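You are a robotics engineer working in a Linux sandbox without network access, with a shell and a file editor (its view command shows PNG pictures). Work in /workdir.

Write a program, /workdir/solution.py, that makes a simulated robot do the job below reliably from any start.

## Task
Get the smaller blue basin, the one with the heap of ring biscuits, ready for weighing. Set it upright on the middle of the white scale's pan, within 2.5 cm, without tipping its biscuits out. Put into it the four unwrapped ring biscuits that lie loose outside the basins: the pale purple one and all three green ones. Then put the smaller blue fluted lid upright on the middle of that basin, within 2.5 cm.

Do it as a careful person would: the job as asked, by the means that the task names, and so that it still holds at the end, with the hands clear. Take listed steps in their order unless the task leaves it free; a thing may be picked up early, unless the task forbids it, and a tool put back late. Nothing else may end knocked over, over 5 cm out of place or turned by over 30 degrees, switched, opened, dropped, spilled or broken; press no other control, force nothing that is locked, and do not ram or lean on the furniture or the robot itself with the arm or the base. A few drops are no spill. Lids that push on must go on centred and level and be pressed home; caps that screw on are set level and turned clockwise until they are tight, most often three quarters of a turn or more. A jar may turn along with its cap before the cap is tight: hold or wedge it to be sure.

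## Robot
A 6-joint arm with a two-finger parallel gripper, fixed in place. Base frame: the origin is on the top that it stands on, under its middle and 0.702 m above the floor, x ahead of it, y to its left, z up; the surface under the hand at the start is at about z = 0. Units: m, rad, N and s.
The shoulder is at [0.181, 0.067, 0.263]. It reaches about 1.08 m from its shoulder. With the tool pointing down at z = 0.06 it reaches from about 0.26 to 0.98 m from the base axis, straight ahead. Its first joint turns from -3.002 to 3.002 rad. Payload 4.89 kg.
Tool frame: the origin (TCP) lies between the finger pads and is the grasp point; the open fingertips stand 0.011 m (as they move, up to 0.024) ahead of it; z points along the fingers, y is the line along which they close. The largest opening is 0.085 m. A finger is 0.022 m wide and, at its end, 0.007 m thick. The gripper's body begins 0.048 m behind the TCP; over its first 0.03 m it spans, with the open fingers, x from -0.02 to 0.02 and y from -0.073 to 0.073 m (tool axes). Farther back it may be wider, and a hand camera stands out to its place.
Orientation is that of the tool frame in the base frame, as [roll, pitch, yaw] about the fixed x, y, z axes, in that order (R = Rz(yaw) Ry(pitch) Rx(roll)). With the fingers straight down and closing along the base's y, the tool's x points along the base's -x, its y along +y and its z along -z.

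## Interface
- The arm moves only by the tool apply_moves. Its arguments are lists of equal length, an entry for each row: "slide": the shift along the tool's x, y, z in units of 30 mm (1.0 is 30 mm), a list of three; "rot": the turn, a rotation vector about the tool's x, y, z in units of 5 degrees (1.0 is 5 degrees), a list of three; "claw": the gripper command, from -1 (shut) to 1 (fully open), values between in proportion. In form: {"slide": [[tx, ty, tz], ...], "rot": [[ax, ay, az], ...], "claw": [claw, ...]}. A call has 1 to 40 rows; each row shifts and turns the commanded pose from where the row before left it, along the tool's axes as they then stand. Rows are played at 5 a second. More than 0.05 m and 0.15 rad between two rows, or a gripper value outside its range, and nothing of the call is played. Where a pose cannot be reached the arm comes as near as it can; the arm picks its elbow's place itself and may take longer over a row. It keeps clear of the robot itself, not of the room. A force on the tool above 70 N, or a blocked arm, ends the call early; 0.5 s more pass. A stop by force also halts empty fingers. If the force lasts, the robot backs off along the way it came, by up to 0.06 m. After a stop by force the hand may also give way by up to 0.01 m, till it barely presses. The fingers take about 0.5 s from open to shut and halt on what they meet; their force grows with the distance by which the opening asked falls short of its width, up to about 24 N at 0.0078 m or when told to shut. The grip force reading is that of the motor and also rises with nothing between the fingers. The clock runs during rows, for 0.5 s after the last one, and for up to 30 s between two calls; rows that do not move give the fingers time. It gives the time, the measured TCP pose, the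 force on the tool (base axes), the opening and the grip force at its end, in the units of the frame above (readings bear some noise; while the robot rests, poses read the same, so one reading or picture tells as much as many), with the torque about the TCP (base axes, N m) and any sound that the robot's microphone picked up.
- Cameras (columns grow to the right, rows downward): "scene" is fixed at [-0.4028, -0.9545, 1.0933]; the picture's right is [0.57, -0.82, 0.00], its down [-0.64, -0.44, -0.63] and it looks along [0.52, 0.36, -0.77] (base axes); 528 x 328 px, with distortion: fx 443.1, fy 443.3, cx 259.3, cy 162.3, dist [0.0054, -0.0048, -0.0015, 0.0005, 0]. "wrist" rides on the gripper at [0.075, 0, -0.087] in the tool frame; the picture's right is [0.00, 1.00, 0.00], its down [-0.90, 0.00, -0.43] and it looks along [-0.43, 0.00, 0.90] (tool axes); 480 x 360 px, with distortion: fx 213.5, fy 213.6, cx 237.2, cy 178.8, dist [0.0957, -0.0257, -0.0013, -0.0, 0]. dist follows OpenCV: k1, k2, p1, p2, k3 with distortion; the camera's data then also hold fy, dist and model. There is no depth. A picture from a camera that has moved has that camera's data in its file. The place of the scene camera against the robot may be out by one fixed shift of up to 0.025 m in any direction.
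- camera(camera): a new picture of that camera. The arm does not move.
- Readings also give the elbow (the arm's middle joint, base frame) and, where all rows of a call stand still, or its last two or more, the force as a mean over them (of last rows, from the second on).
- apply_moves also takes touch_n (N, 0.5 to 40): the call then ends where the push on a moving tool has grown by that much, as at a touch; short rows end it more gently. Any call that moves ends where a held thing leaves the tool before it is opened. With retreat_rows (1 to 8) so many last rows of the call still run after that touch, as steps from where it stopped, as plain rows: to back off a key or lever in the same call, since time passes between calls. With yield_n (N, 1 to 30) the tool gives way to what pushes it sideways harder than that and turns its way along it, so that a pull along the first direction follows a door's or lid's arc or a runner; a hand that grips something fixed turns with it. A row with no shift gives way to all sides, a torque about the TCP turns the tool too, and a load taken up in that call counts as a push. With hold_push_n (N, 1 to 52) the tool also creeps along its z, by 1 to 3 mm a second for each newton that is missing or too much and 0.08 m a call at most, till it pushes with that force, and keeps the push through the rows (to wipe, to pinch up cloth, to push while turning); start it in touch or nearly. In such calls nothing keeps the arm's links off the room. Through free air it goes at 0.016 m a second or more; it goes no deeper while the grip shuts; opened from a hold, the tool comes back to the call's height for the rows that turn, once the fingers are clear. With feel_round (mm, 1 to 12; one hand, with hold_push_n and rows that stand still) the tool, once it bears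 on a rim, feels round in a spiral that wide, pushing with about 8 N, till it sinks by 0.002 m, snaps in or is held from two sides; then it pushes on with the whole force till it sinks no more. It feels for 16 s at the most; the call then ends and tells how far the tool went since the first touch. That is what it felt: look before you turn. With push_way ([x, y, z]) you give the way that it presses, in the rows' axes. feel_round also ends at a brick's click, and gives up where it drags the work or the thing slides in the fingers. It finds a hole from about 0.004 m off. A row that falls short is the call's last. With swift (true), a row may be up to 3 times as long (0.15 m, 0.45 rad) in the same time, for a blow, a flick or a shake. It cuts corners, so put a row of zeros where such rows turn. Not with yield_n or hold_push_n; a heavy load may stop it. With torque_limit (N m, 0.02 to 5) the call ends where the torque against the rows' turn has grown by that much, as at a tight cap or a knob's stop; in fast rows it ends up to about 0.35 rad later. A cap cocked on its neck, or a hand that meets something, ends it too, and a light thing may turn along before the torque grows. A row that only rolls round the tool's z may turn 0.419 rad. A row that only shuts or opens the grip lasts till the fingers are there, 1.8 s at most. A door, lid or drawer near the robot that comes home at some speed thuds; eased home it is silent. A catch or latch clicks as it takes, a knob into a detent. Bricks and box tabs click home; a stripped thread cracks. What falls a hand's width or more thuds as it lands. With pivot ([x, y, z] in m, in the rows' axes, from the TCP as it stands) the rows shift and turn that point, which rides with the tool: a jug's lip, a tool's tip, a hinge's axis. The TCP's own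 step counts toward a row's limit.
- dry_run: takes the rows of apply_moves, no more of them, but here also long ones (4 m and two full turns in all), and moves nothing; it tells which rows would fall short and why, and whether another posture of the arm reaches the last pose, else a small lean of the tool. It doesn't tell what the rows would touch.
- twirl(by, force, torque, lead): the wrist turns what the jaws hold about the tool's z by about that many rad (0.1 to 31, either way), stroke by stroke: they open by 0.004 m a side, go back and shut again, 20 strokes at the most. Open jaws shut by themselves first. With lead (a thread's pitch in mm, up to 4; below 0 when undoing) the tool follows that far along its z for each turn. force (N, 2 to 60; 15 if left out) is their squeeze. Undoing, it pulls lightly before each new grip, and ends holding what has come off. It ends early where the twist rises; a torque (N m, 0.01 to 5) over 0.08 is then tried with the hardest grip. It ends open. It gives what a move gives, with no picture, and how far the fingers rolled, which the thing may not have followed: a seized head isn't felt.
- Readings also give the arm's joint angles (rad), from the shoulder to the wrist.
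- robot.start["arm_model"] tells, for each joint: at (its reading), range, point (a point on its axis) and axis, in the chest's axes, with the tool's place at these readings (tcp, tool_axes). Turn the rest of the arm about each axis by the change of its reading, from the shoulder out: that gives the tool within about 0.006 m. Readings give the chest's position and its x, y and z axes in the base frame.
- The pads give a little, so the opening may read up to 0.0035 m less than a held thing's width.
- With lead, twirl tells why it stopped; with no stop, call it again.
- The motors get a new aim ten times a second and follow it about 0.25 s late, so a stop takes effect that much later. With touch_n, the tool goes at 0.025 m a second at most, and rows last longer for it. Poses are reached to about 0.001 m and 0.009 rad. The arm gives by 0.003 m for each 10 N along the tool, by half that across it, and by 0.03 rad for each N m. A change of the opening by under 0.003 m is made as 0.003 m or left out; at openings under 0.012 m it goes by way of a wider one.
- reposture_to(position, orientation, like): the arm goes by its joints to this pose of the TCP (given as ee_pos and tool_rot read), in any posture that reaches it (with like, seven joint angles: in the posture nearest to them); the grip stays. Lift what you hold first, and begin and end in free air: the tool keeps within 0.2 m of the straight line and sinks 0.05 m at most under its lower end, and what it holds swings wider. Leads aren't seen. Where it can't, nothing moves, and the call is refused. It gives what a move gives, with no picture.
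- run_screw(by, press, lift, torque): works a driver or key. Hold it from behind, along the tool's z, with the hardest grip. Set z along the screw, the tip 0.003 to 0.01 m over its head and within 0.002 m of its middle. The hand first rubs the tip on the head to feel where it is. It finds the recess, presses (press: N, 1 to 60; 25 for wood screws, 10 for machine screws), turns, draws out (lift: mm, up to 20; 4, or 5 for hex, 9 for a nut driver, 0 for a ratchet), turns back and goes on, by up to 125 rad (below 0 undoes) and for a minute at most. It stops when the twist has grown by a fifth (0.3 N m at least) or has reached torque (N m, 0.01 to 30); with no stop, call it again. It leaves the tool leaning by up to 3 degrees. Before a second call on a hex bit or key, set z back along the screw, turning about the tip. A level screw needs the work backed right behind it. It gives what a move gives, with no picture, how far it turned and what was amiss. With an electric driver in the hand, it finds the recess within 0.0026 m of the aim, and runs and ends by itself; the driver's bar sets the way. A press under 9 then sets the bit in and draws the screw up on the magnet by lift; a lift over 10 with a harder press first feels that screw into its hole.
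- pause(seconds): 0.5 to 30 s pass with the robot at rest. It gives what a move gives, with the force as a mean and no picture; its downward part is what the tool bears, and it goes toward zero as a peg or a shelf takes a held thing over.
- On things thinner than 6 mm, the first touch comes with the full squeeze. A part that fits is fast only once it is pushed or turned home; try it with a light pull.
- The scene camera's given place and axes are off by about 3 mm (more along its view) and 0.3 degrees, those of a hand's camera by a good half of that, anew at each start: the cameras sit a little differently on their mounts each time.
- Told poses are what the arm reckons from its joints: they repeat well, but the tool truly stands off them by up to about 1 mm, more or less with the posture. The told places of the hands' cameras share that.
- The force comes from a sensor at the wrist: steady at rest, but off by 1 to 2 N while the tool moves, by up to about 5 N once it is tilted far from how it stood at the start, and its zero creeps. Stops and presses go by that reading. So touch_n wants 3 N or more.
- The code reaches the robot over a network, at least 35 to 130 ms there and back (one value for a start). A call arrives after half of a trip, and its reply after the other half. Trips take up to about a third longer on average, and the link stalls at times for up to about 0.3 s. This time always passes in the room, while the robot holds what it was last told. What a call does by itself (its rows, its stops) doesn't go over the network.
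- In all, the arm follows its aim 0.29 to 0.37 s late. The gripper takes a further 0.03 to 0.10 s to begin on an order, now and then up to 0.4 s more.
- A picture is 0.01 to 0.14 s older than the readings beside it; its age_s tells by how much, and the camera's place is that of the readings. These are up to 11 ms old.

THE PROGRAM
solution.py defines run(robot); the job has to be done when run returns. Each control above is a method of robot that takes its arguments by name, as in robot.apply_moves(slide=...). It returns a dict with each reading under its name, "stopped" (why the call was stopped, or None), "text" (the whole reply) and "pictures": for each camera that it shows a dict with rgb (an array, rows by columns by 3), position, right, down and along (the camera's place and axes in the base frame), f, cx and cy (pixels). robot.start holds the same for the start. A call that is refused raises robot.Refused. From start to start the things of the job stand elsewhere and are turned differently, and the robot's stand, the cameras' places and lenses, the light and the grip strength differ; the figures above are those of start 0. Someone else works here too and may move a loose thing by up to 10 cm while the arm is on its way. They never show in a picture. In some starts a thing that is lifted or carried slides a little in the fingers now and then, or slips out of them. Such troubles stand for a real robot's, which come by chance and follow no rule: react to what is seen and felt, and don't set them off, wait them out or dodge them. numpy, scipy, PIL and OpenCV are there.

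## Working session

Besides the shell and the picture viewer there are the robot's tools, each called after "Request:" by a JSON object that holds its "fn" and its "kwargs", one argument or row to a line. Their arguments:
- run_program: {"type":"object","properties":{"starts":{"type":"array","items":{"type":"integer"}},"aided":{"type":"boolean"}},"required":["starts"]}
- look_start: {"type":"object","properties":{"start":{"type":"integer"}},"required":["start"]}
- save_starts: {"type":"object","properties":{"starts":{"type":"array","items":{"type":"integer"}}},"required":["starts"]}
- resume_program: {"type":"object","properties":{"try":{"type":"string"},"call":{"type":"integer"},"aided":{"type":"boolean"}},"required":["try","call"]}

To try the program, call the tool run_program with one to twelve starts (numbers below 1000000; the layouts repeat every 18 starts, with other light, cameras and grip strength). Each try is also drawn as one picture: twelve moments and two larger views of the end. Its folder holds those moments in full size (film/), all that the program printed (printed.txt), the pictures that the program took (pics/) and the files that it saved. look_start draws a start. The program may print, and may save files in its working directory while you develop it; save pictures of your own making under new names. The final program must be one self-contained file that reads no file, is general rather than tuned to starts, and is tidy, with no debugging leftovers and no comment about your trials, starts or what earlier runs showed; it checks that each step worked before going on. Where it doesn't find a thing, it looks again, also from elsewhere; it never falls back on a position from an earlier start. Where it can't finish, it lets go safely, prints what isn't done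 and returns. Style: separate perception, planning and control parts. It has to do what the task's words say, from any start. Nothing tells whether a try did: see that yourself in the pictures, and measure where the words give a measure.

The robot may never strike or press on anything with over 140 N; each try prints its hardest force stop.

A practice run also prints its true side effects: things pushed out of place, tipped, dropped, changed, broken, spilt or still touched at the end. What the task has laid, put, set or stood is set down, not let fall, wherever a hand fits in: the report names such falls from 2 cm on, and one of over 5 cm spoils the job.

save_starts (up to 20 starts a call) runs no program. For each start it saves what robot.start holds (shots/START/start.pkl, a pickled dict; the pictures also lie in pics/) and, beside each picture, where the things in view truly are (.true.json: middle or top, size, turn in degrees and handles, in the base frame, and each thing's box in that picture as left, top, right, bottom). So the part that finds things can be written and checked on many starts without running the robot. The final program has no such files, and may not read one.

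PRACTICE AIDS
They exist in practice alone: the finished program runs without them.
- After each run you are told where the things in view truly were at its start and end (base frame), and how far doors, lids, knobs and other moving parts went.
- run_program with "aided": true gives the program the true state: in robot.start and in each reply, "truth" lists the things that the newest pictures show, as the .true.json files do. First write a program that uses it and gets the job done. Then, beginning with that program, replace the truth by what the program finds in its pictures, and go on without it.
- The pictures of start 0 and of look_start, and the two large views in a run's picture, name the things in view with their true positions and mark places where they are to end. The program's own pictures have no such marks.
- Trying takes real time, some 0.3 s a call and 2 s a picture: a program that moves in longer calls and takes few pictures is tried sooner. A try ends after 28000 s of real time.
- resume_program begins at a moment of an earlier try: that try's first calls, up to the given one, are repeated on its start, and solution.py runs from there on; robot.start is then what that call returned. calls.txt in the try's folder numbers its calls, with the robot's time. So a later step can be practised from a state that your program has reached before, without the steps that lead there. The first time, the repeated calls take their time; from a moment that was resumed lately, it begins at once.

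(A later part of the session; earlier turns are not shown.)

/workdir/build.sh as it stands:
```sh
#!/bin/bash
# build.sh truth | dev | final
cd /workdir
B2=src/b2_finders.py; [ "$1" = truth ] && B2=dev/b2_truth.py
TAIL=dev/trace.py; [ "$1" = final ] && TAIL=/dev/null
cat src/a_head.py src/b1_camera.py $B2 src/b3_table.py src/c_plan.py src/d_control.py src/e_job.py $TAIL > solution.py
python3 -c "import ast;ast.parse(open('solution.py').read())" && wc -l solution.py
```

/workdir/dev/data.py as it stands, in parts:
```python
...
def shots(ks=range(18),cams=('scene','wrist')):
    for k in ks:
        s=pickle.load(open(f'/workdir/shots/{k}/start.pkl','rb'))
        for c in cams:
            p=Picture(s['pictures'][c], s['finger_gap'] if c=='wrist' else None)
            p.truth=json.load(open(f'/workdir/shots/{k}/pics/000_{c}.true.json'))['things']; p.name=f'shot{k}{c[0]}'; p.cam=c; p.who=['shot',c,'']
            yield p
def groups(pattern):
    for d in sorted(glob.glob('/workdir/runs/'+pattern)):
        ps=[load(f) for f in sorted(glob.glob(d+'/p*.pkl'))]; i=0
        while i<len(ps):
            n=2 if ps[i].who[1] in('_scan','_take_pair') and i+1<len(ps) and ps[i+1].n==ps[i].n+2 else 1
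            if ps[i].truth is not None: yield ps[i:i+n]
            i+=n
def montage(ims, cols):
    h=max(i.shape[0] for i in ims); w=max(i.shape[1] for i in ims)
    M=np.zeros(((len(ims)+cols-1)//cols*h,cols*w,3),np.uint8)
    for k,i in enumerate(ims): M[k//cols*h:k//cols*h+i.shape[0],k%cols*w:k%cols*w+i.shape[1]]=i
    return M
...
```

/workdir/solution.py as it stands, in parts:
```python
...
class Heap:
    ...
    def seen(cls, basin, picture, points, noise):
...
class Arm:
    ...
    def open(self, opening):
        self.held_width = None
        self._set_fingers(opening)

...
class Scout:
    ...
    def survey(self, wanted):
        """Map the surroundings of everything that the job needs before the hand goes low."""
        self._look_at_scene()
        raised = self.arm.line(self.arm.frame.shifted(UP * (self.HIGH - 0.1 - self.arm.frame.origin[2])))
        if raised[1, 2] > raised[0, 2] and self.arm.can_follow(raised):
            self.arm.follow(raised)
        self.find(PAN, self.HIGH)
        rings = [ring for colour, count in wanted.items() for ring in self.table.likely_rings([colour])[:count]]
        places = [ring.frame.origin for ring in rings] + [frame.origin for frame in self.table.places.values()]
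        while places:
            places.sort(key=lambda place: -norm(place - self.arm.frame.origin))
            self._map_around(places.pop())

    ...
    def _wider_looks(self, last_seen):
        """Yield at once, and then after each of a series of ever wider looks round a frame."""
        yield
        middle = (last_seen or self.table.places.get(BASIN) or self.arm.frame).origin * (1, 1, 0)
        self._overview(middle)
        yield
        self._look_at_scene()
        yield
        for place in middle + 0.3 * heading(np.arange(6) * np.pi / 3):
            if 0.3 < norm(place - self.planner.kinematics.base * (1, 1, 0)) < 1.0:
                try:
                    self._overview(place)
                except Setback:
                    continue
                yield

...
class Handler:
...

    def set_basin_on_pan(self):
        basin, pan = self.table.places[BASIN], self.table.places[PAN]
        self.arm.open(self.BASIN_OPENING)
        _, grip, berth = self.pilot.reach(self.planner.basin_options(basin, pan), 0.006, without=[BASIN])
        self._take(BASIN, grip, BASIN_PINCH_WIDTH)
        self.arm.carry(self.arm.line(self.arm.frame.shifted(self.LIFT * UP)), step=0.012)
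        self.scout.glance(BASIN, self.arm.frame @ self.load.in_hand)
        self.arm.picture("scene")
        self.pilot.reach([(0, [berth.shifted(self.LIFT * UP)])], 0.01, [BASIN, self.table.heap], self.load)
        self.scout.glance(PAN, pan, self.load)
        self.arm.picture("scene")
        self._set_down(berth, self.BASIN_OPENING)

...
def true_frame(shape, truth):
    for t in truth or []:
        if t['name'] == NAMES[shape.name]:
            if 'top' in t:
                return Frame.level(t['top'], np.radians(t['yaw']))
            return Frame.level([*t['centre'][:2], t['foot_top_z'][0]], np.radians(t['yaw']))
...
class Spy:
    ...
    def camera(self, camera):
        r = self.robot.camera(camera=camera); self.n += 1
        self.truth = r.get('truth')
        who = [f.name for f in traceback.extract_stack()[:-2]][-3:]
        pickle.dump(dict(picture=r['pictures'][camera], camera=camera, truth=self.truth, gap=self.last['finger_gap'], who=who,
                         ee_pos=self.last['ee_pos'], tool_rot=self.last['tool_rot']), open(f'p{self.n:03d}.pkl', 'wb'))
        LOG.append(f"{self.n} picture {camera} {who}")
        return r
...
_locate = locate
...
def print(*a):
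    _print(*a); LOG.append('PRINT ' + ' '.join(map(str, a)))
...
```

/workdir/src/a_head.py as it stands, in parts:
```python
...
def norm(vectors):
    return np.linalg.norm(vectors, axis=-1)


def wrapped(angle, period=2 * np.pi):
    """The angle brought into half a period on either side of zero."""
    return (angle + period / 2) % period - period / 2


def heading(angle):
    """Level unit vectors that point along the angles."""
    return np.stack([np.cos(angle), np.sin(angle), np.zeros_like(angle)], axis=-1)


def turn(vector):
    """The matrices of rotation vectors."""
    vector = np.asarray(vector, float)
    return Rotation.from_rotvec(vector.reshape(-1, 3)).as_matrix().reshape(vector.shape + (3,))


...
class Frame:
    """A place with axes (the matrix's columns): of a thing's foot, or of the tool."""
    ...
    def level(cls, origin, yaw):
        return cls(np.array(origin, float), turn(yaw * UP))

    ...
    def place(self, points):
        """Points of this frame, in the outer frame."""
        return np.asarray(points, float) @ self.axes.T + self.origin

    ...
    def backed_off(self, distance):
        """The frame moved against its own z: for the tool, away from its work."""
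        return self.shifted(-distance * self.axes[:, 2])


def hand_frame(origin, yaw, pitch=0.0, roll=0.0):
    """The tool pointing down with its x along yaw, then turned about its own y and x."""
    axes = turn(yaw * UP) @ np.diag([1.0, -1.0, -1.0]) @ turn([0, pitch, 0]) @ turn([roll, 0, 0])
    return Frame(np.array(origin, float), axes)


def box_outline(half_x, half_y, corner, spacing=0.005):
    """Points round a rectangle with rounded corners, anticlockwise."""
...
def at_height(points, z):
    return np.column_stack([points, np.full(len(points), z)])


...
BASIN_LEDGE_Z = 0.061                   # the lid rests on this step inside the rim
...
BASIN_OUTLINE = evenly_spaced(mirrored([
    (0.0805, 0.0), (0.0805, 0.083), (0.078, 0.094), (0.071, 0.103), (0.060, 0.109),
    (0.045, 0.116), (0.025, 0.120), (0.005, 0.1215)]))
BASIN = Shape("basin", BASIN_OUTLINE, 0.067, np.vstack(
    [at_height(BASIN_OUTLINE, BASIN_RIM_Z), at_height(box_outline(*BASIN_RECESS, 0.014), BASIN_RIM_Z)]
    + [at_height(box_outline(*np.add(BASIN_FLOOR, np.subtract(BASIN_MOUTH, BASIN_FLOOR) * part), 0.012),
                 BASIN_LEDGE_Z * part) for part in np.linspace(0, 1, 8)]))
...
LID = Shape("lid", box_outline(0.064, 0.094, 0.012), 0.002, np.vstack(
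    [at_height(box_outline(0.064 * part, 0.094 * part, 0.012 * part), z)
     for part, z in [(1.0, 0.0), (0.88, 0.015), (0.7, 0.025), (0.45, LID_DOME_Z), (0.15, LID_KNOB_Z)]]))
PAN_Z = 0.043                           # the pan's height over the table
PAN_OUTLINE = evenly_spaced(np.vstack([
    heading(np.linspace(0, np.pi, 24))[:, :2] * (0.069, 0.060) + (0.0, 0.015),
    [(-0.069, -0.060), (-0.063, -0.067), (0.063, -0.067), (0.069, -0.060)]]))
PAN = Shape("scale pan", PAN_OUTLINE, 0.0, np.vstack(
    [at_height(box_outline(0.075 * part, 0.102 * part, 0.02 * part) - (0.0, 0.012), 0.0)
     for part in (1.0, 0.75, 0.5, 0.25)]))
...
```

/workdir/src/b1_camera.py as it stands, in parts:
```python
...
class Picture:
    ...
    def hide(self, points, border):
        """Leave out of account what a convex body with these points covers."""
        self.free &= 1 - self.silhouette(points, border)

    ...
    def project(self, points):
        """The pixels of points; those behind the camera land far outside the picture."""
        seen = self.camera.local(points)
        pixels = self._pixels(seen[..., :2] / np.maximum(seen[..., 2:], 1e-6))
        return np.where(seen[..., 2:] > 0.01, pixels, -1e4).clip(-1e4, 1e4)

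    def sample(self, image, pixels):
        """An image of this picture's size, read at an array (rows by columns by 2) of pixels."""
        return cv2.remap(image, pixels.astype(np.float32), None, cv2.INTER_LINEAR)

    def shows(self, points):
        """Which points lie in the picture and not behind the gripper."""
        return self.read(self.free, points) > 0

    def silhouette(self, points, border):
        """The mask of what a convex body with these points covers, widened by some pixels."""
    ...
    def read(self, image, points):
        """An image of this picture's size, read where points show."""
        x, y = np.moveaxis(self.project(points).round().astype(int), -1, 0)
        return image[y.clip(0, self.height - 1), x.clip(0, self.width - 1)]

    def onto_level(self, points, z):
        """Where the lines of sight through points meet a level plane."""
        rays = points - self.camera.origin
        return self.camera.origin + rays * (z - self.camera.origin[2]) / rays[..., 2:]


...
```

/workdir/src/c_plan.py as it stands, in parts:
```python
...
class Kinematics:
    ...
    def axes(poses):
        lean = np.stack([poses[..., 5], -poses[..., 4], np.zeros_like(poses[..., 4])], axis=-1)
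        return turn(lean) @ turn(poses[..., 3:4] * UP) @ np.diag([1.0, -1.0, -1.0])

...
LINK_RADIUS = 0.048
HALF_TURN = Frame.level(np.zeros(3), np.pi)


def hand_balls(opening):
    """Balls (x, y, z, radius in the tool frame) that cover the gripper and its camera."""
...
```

View /tmp/m.png

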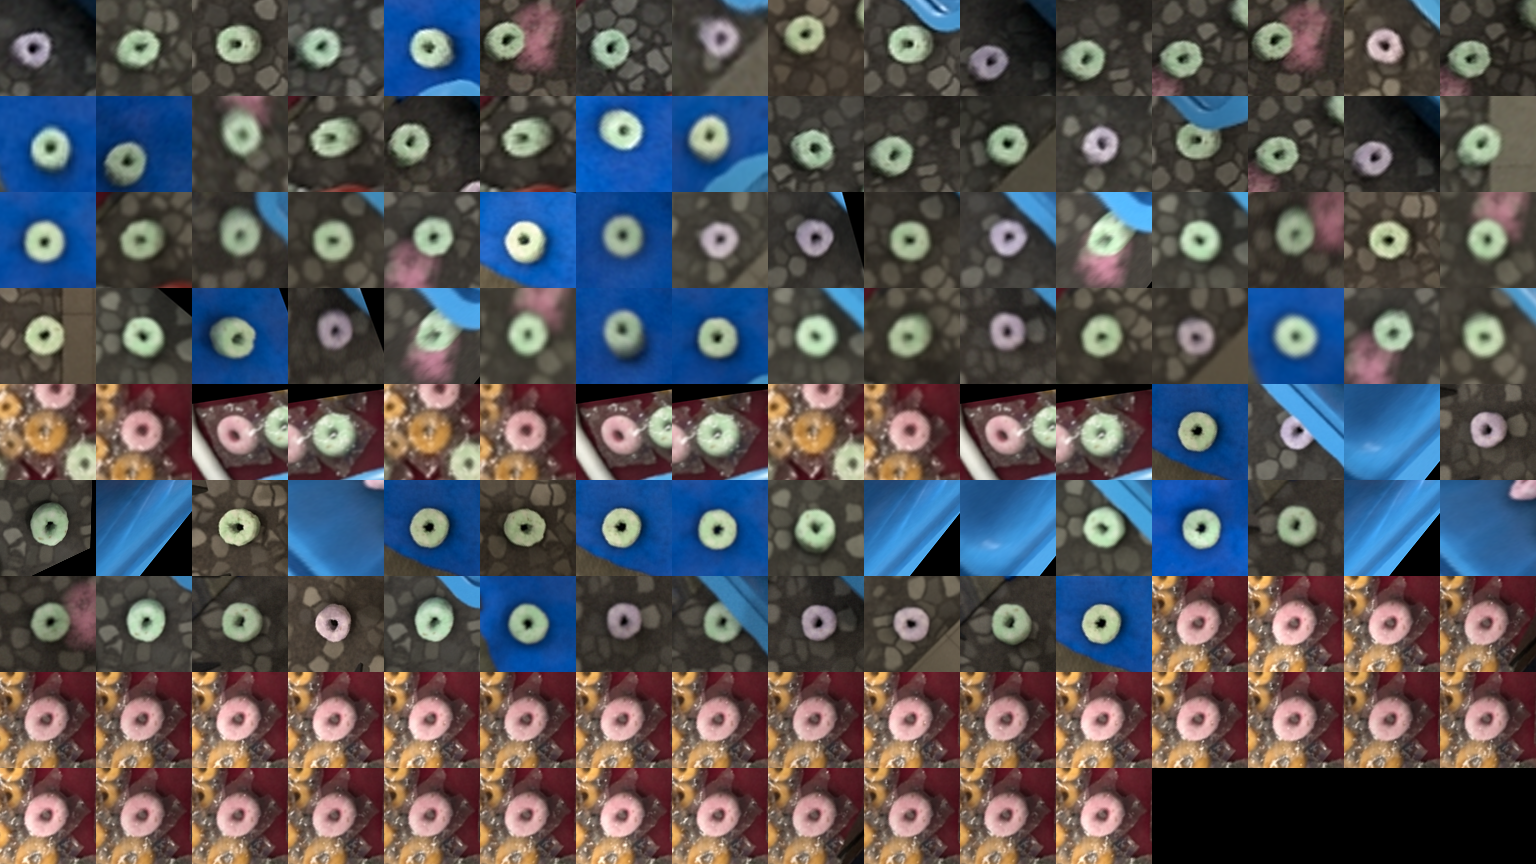

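```bash
cd /workdir && cat > src/b2_finders.py <<'EOF'


def ramp(values, low, high):
    """Zero up to low, one from high on, and in proportion between them."""
    return np.clip((values - low) / (high - low), 0, 1)


def blur(image, sigma):
    return cv2.GaussianBlur(image.astype(np.float32), (0, 0), sigma)


def plastic_blue(rgb):
    """How much colours are like the basin's and lid's, gloss included; the sheet's blue is deeper."""
    red, green, blue = np.moveaxis(rgb + 1, -1, 0)
    matt = ramp(green / blue, 0.44, 0.52) * ramp(1 - red / blue, 0.2, 0.35) * ramp(blue, 35, 55)
    return np.maximum(matt * ramp(blue / green, 1.0, 1.1), ramp(green, 170, 200) * ramp(blue / red, 1.0, 1.1))


def plain_white(rgb):
    """How much colours are like the pan's, in the light or in the shade."""
    least, most = rgb.min(axis=-1), rgb.max(axis=-1) + 1
    return ramp(least / most, 0.62, 0.74) * ramp(least, 25, 45)


class TopView:
    """A picture redrawn as seen from straight over a plane, on a grid round the plane's origin."""

    def __init__(self, picture, plane, reach, cell):
        self.plane, self.cell, self.middle = plane, cell, int(reach / cell)
        steps = np.arange(-self.middle, self.middle + 1) * cell
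        self.points = plane.place(np.stack(np.broadcast_arrays(steps[:, None], steps, 0.0), axis=-1))
        fineness = cell * picture.focal[0] / norm(plane.origin - picture.camera.origin)
        self.rgb = picture.sample(blur(picture.rgb, max(0.3, 0.4 * fineness)), picture.project(self.points))
        self.seen = ndimage.binary_erosion(picture.shows(self.points)).astype(np.float32)

    def gather(self, image, offsets, weights=1.0):
        """For each cell, the weighted mean of an image at offsets in the plane from that cell."""
        cells = np.round(offsets[:, :2] / self.cell).astype(int)
        half = np.abs(cells).max()
        kernel = np.zeros((2 * half + 1, 2 * half + 1), np.float32)
        np.add.at(kernel, tuple((cells + half).T), weights / len(cells))
        return cv2.filter2D(image.astype(np.float32), -1, kernel, borderType=cv2.BORDER_CONSTANT)


def edge_directions(rgb, sigma):
    """The cosine and sine of twice the direction across edges, fading to zero where there is none."""
    levels = np.log(blur(rgb, sigma) + 15)
    first, second = np.gradient(levels, axis=(0, 1))
    a, b, c = (blur(product.sum(axis=-1), sigma) for product in (first * first, second * second, first * second))
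    return np.stack([a - b, 2 * c], axis=-1) / (a + b + 0.012 ** 2)[..., None]


class Finder:
    """Finds a thing by its outline and colour: roughly in a top view, then by fitting its edges."""
    GOOD_MATCH = 0.5
    LEAST_SEEN = 0.25       # of the outline

    def __init__(self, shape, colour, face, period, levels):
        self.shape = shape
        self.colour = colour
        self.face = face            # points at the outline's height where that colour shows
        self.period = period        # the turn after which the thing looks the same
        self.levels = levels        # heights that its foot is likely to have
        along = np.roll(shape.outline, -1, axis=0) - np.roll(shape.outline, 1, axis=0)
        self.normals = at_height(along[:, ::-1] * (1, -1) / norm(along)[:, None], 0.0)

    def locate(self, pictures, near=None):
        """The thing's frame, or None. Given a guess, look right there first, then farther round it."""
        middle = near.origin if near else pictures[0].view_middle()
        searches = [(near, 0.16, 0.002, np.radians(np.arange(-16, 17, 2)))] if near else []
        searches += [(Frame.level([*middle[:2], level], 0.0), 0.35 if near else 0.8, 0.005,
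                      np.arange(0, self.period, np.radians(4))) for level in self.levels]
        best = self.GOOD_MATCH, None
        for search in searches:
            for rough in self._rough_frames(pictures[0], *search):
                frame = self._fit(pictures, rough)
                best = max(best, (self._match(pictures, frame), frame), key=lambda found: found[0])
            if best[0] > 0.7:
                break
        frame = best[1]
        if frame and near and self.period < 2 * np.pi and frame.axes[:, 0] @ near.axes[:, 0] < 0:
            frame = frame @ HALF_TURN
        return frame

    def _rough_frames(self, picture, foot, reach, cell, yaws):
        """The best few frames that stand in the plane of a foot, turned from it by one of the yaws."""
        view = TopView(picture, foot.backed_off(-self.shape.edge_z), reach, cell)
        directions = edge_directions(view.rgb, 0.7) * view.seen[..., None]
        colour = self.colour(view.rgb) * view.seen
        scores = []
        for yaw in yaws:
            turned = Frame.level(np.zeros(3), yaw)
            edge, face = self.shape.edge(turned), turned.place(at_height(self.face, 0.0))
            twice = 2 * (yaw + np.arctan2(self.normals[:, 1], self.normals[:, 0]))
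            agreement = (view.gather(directions[..., 0], edge, np.cos(twice))
                         + view.gather(directions[..., 1], edge, np.sin(twice)))
            share = view.gather(colour, face) / (view.gather(view.seen, face) + 0.01)
            scores.append(agreement / (view.gather(view.seen, edge) + 0.2) * share ** 3)
        scores = np.array(scores)
        peaks = np.argwhere((scores == ndimage.maximum_filter(scores, 5)) & (scores > max(0.2, 0.7 * scores.max())))
        peaks = sorted(peaks, key=lambda peak: -scores[tuple(peak)])[:3]
        return [foot @ Frame.level([(i - view.middle) * cell, (j - view.middle) * cell, 0], yaws[k])
                for k, i, j in peaks]

    def _edge_pixels(self, picture, frame):
        """The outline's pixels, the directions out of it there, and which of them can be seen."""
        edge = self.shape.edge(frame)
        pixels = picture.project(edge)
        along = np.roll(pixels, -1, axis=0) - np.roll(pixels, 1, axis=0)
        outward = along[:, ::-1] * (-1, 1) / (norm(along)[:, None] + 1e-9)
        body = picture.silhouette(frame.place(self.shape.shell), 0) | picture.silhouette(edge, 0)
        buried = picture.read(cv2.erode(body, np.ones((5, 5), np.uint8)), edge) > 0
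        return pixels, outward, picture.shows(edge) & ~buried

    def _fit(self, pictures, rough):
        """Move a frame till its outline lies on the pictures' edges, and no more than that needs."""
        def moved(change):
            return rough @ Frame(change[:3], turn(change[3:]))

        def misfit(change, targets):
            edge = self.shape.edge(moved(change))
            gaps = [np.sum((picture.project(edge[used]) - pixels) * outward, axis=1)
                    for picture, used, pixels, outward in targets]
            return np.concatenate(gaps + [change / (0.02, 0.02, 0.002, 0.01, 0.01, 0.2) / 3] * 9)

        change = np.zeros(6)
        for span in (0.007, 0.004, 0.002):
            targets = [(picture, *self._edges_near(picture, moved(change), span)) for picture in pictures]
            change = least_squares(misfit, change, args=(targets,), loss="soft_l1", f_scale=0.5, max_nfev=12,
                                   x_scale=(1, 1, 1, 10, 10, 10)).x
        return moved(change)

    def _edges_near(self, picture, frame, span):
        """Which outline points can be seen, the likeliest edge within a span of each, and its direction."""
        pixels, outward, used = self._edge_pixels(picture, frame)
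        reach = max(2.0, span * picture.focal[0] / norm(frame.origin - picture.camera.origin))
        offsets = np.arange(-reach - 3, reach + 1.1, 0.25)
        profiles = picture.sample(blur(picture.rgb, 0.7), pixels[:, None] + offsets[:, None] * outward[:, None])
        steps = profiles[:, 12:-4] - profiles[:, 8:-8]
        strength = np.sqrt(norm(steps)) * (0.2 + self.colour(profiles[:, :-16]))
        best = offsets[10:-6][(strength * np.exp(-0.5 * (offsets[10:-6] / reach) ** 2)).argmax(axis=1)]
        return used, (pixels + best[:, None] * outward)[used], outward[used]

    def _match(self, pictures, frame):
        """From zero to one, how well the pictures show the thing at a frame."""
        agreements, colours = [], []
        for picture in pictures:
            pixels, outward, used = self._edge_pixels(picture, frame)
            directions = picture.sample(edge_directions(picture.rgb, 0.8), pixels[None])[0]
            twice = 2 * np.arctan2(outward[:, 0], outward[:, 1])
            agreements += list(np.sum(directions * heading(twice)[:, :2], axis=1)[used])
            face = frame.place(at_height(self.face, self.shape.edge_z))
            colours += list(self.colour(picture.read(picture.rgb, face[picture.shows(face)]).astype(float)))
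        if len(agreements) < self.LEAST_SEEN * len(pictures) * len(self.normals) or not colours:
            return 0.0
        return np.mean(agreements) * np.mean(colours) ** 3


FINDERS = {
    BASIN: Finder(BASIN, plastic_blue, BASIN_OUTLINE * 0.92, np.pi, (0.0, PAN_Z, 0.02)),
    LID: Finder(LID, plastic_blue, np.vstack([box_outline(0.06 * part, 0.09 * part, 0.01 * part)
                                              for part in (0.9, 0.65, 0.4, 0.15)]),
                np.pi, (0.0, PAN_Z + BASIN_LEDGE_Z, 0.025, 0.05, 0.075)),
    PAN: Finder(PAN, plain_white, np.vstack([PAN_OUTLINE * part for part in (0.9, 0.65, 0.35)]),
                2 * np.pi, (PAN_Z,))}


def locate(shape, pictures, near=None):
    return FINDERS[shape].locate(pictures, near)
EOF
python3 - <<'EOF'
def sub(path, old, new, count=1):
    s=open(path).read(); assert old in s, (path, old); open(path,'w').write(s.replace(old,new,count))
sub('/workdir/src/b1_camera.py','''    def onto_level(self, points, z):
        """Where the lines of sight through points meet a level plane."""
        rays = points - self.camera.origin
        return self.camera.origin + rays * (z - self.camera.origin[2]) / rays[..., 2:]
''','''    def view_middle(self):
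        """The point of the table in the middle of the picture."""
        return self.camera.backed_off(self.camera.origin[2] / self.camera.axes[2, 2]).origin
''')
sub('/workdir/src/c_plan.py','HALF_TURN = Frame.level(np.zeros(3), np.pi)\n','')
sub('/workdir/src/a_head.py','''def hand_frame(''','''HALF_TURN = Frame.level(np.zeros(3), np.pi)


def hand_frame(''')
EOF
cat >> src/b2_finders.py <<'EOF'
class Heap: pass
def find_rings(): pass
EOF
cat > dev/test_locate.py <<'EOF'
import sys,time; sys.path.insert(0,'/workdir/dev')
from data import *
import solution as S
rng=np.random.default_rng(0)
def tests(mode,pattern):
    if mode=='scene':
        for p in shots(cams=('scene',)):
            for sh in (PAN,BASIN,LID): yield sh,[p],False
        return
    for g in groups(pattern):
        w=g[0].who
        if mode=='high' and (w[0] in('_map_around','_overview') or w[0]=='find' and g[0].camera.origin[2]>0.48):
            for sh in (PAN,BASIN,LID): yield sh,g,False
        if mode=='close' and w[0]=='find' and g[0].camera.origin[2]<0.48:
            for sh in (BASIN,LID):
                t=true_frame(sh,g[-1].truth)
                if t and norm(g[0].project(t.origin)-(240,130))<60: yield sh,g,True
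        if mode=='glance' and w[1]=='glance':
            for sh in (PAN,BASIN,LID):
                t=true_frame(sh,g[-1].truth)
                if t and norm((t.origin-g[0].d['ee_pos'])[:2])<0.12: yield sh,g,True
mode=sys.argv[1]; pattern=sys.argv[2] if len(sys.argv)>2 else '0[01][28]_*'
bad=[]; errs={}
for sh,g,guided in tests(mode,pattern):
    t=true_frame(sh,g[-1].truth); near=None
    held=None
    if mode=='glance' and g[0].gap_held if False else False: pass
    if mode=='glance':
        b,l=true_frame(BASIN,g[0].truth),true_frame(LID,g[0].truth)
        free0=g[0].free.copy()
        if sh is PAN:
            if g[0].who[0]!='set_basin_on_pan': continue
            g[0].hide(b.place(BASIN.shell),5)
        if sh is BASIN and l and l.origin[2]>0.08: g[0].hide(l.place(LID.shell),5)
    if guided: near=t@Frame.level([*rng.normal(0,0.004,2),rng.normal(0,0.002)],rng.normal(0,0.04))
    t0=time.process_time(); f=S._locate(sh,g,near); dt=time.process_time()-t0
    F=FINDERS[sh]; m=F._match(g,f) if f else 0; mt=F._match(g,F._fit(g,t)) if t else 0; vis=g[0].shows(sh.edge(t)).mean() if t else 0
    if mode=='glance': g[0].free=free0
    line=f"{g[0].name:22s} {g[0].who[0][:12]:12s} {sh.name:9s} {dt:.1f}s match {m:.2f} (true {mt:.2f} vis {vis:.2f})"
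    ok=False
    if f and t:
        e=1000*(f.origin-t.origin); dy=np.degrees(wrapped(f.yaw-t.yaw,F.period)); line+=f" err {np.round(e,1)} yaw {dy:.1f} tilt {np.degrees(f.tilt):.1f}"
        ok=norm(e)<(40 if mode=='scene' else 9 if mode=='high' else 5) and abs(dy)<2.5 and f.tilt<0.07 and m>0.62
        errs.setdefault((sh.name,g[0].who[0]),[]).append([*e,dy,np.degrees(f.tilt),m,dt])
    elif f: line+=f" FALSE at {np.round(f.origin,3)}"
    else: ok=vis<0.7 and not guided; line+=' none'
    if not ok or '-v' in sys.argv:
        print(line); im=g[0].rgb[:,:,::-1].copy()
        for fr,col in ((t,(0,255,0)),(f,(0,0,255))):
            if fr:
                for q in g[0].project(sh.edge(fr)): cv2.circle(im,tuple(int(v*16) for v in q),10,col,-1,cv2.LINE_AA,4)
        cv2.putText(im,g[0].name+' '+sh.name,(5,15),0,.5,(0,255,255),1); bad.append(im)
for k,v in errs.items():
    v=np.array(v); print(k,len(v),'mean',np.round(v.mean(0),2),'sd',np.round(v.std(0),2),'min match',v[:,5].min().round(2))
if bad: cv2.imwrite(f'/tmp/bad_{mode}.png',montage(bad[:12],3))
EOF
./build.sh dev && (python3 dev/test_locate.py scene > /tmp/a.txt 2>&1 & python3 dev/test_locate.py close > /tmp/b.txt 2>&1; wait; cat /tmp/a.txt /tmp/b.txt)
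```

```text
1489 solution.py
shot0s                 shot         scale pan 3.2s match 0.00 (true 0.00 vis 1.00) none
shot1s                 shot         scale pan 3.3s match 0.00 (true 0.00 vis 1.00) none
shot2s                 shot         scale pan 3.5s match 0.00 (true 0.00 vis 1.00) none
shot3s                 shot         scale pan 3.1s match 0.00 (true 0.00 vis 1.00) none
shot4s                 shot         scale pan 3.2s match 0.00 (true 0.00 vis 1.00) none
shot5s                 shot         scale pan 3.2s match 0.00 (true 0.00 vis 1.00) none
shot6s                 shot         scale pan 3.3s match 0.00 (true 0.00 vis 1.00) none
shot7s                 shot         scale pan 3.2s match 0.00 (true 0.00 vis 1.00) none
shot8s                 shot         scale pan 3.3s match 0.00 (true 0.00 vis 1.00) none
shot9s                 shot         scale pan 3.3s match 0.00 (true 0.87 vis 1.00) none
shot11s                shot         scale pan 3.3s match 0.00 (true 0.00 vis 1.00) none
shot12s                shot         scale pan 3.4s match 0.00 (true 0.95 vis 1.00) none
shot13s                shot         scale pan 3.4s match 0.00 (true 0.00 vis 1.00) none
shot14s                shot         scale pan 3.3s match 0.00 (true 0.00 vis 1.00) none
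shot15s                shot         scale pan 3.2s match 0.00 (true 0.00 vis 1.00) none
shot16s                shot         scale pan 3.5s match 0.00 (true 0.00 vis 1.00) none
shot17s                shot         scale pan 3.4s match 0.00 (true 0.00 vis 1.00) none
('basin', 'shot') 18 mean [ 2.07 -5.76 -0.3   0.2   0.57  0.95  1.93] sd [8.73 9.99 1.48 0.28 0.4  0.01 0.07] min match 0.91
('lid', 'shot') 18 mean [-3.15 -3.54 -8.39 -0.43  1.59  0.85  1.69] sd [6.1  8.96 1.74 0.69 1.1  0.03 0.07] min match 0.76
('scale pan', 'shot') 1 mean [ 7.26 -8.57  0.91 -0.59  1.11  0.99  3.55] sd [0. 0. 0. 0. 0. 0. 0.] min match 0.99
008_start0/p184        find         lid       0.4s match 0.95 (true 0.95 vis 1.00) err [2.1 2.5 3.9] yaw 0.2 tilt 0.3
008_start17/p217       find         lid       0.3s match 0.81 (true 0.86 vis 1.00) err [ 4.6 -4.6  1.6] yaw -3.9 tilt 0.2
008_start17/p230       find         lid       0.4s match 0.88 (true 0.86 vis 1.00) err [2.8 2.3 7.1] yaw 0.2 tilt 1.2
008_start17/p243       find         lid       0.4s match 0.89 (true 0.85 vis 1.00) err [2.9 2.8 9.4] yaw 0.7 tilt 0.7
008_start17/p256       find         lid       0.3s match 0.83 (true 0.86 vis 1.00) err [ 5.4 -6.6  3. ] yaw -3.5 tilt 0.3
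008_start17/p269       find         lid       0.3s match 0.89 (true 0.90 vis 1.00) err [2.6 0.7 7.5] yaw -2.2 tilt 1.8
012_start1/p389        find         lid       0.3s match 0.97 (true 0.96 vis 1.00) err [0.9 1.8 8.4] yaw 0.2 tilt 0.3
012_start12/p201       find         lid       0.4s match 0.81 (true 0.79 vis 0.92) err [-1.3 -0.9  1.2] yaw -2.5 tilt 1.1
012_start12/p206       find         lid       0.4s match 0.84 (true 0.81 vis 1.00) err [-1.4 -2.7  7. ] yaw -2.0 tilt 1.6
012_start17/p200       find         lid       0.3s match 0.94 (true 0.95 vis 0.95) err [ 2.6 -4.5  4.7] yaw 0.0 tilt 0.2
012_start17/p205       find         lid       0.3s match 0.93 (true 0.94 vis 1.00) err [ 3.  -4.7  5.2] yaw 0.3 tilt 0.3
('basin', 'find') 58 mean [ 0.11  0.23  1.18 -0.03  0.42  0.91  0.33] sd [1.44 1.9  0.95 0.2  0.22 0.03 0.06] min match 0.82
('lid', 'find') 25 mean [ 1.59 -1.1   2.65 -0.63  0.46  0.92  0.29] sd [1.88 2.74 3.02 1.17 0.46 0.05 0.06] min match 0.81
```

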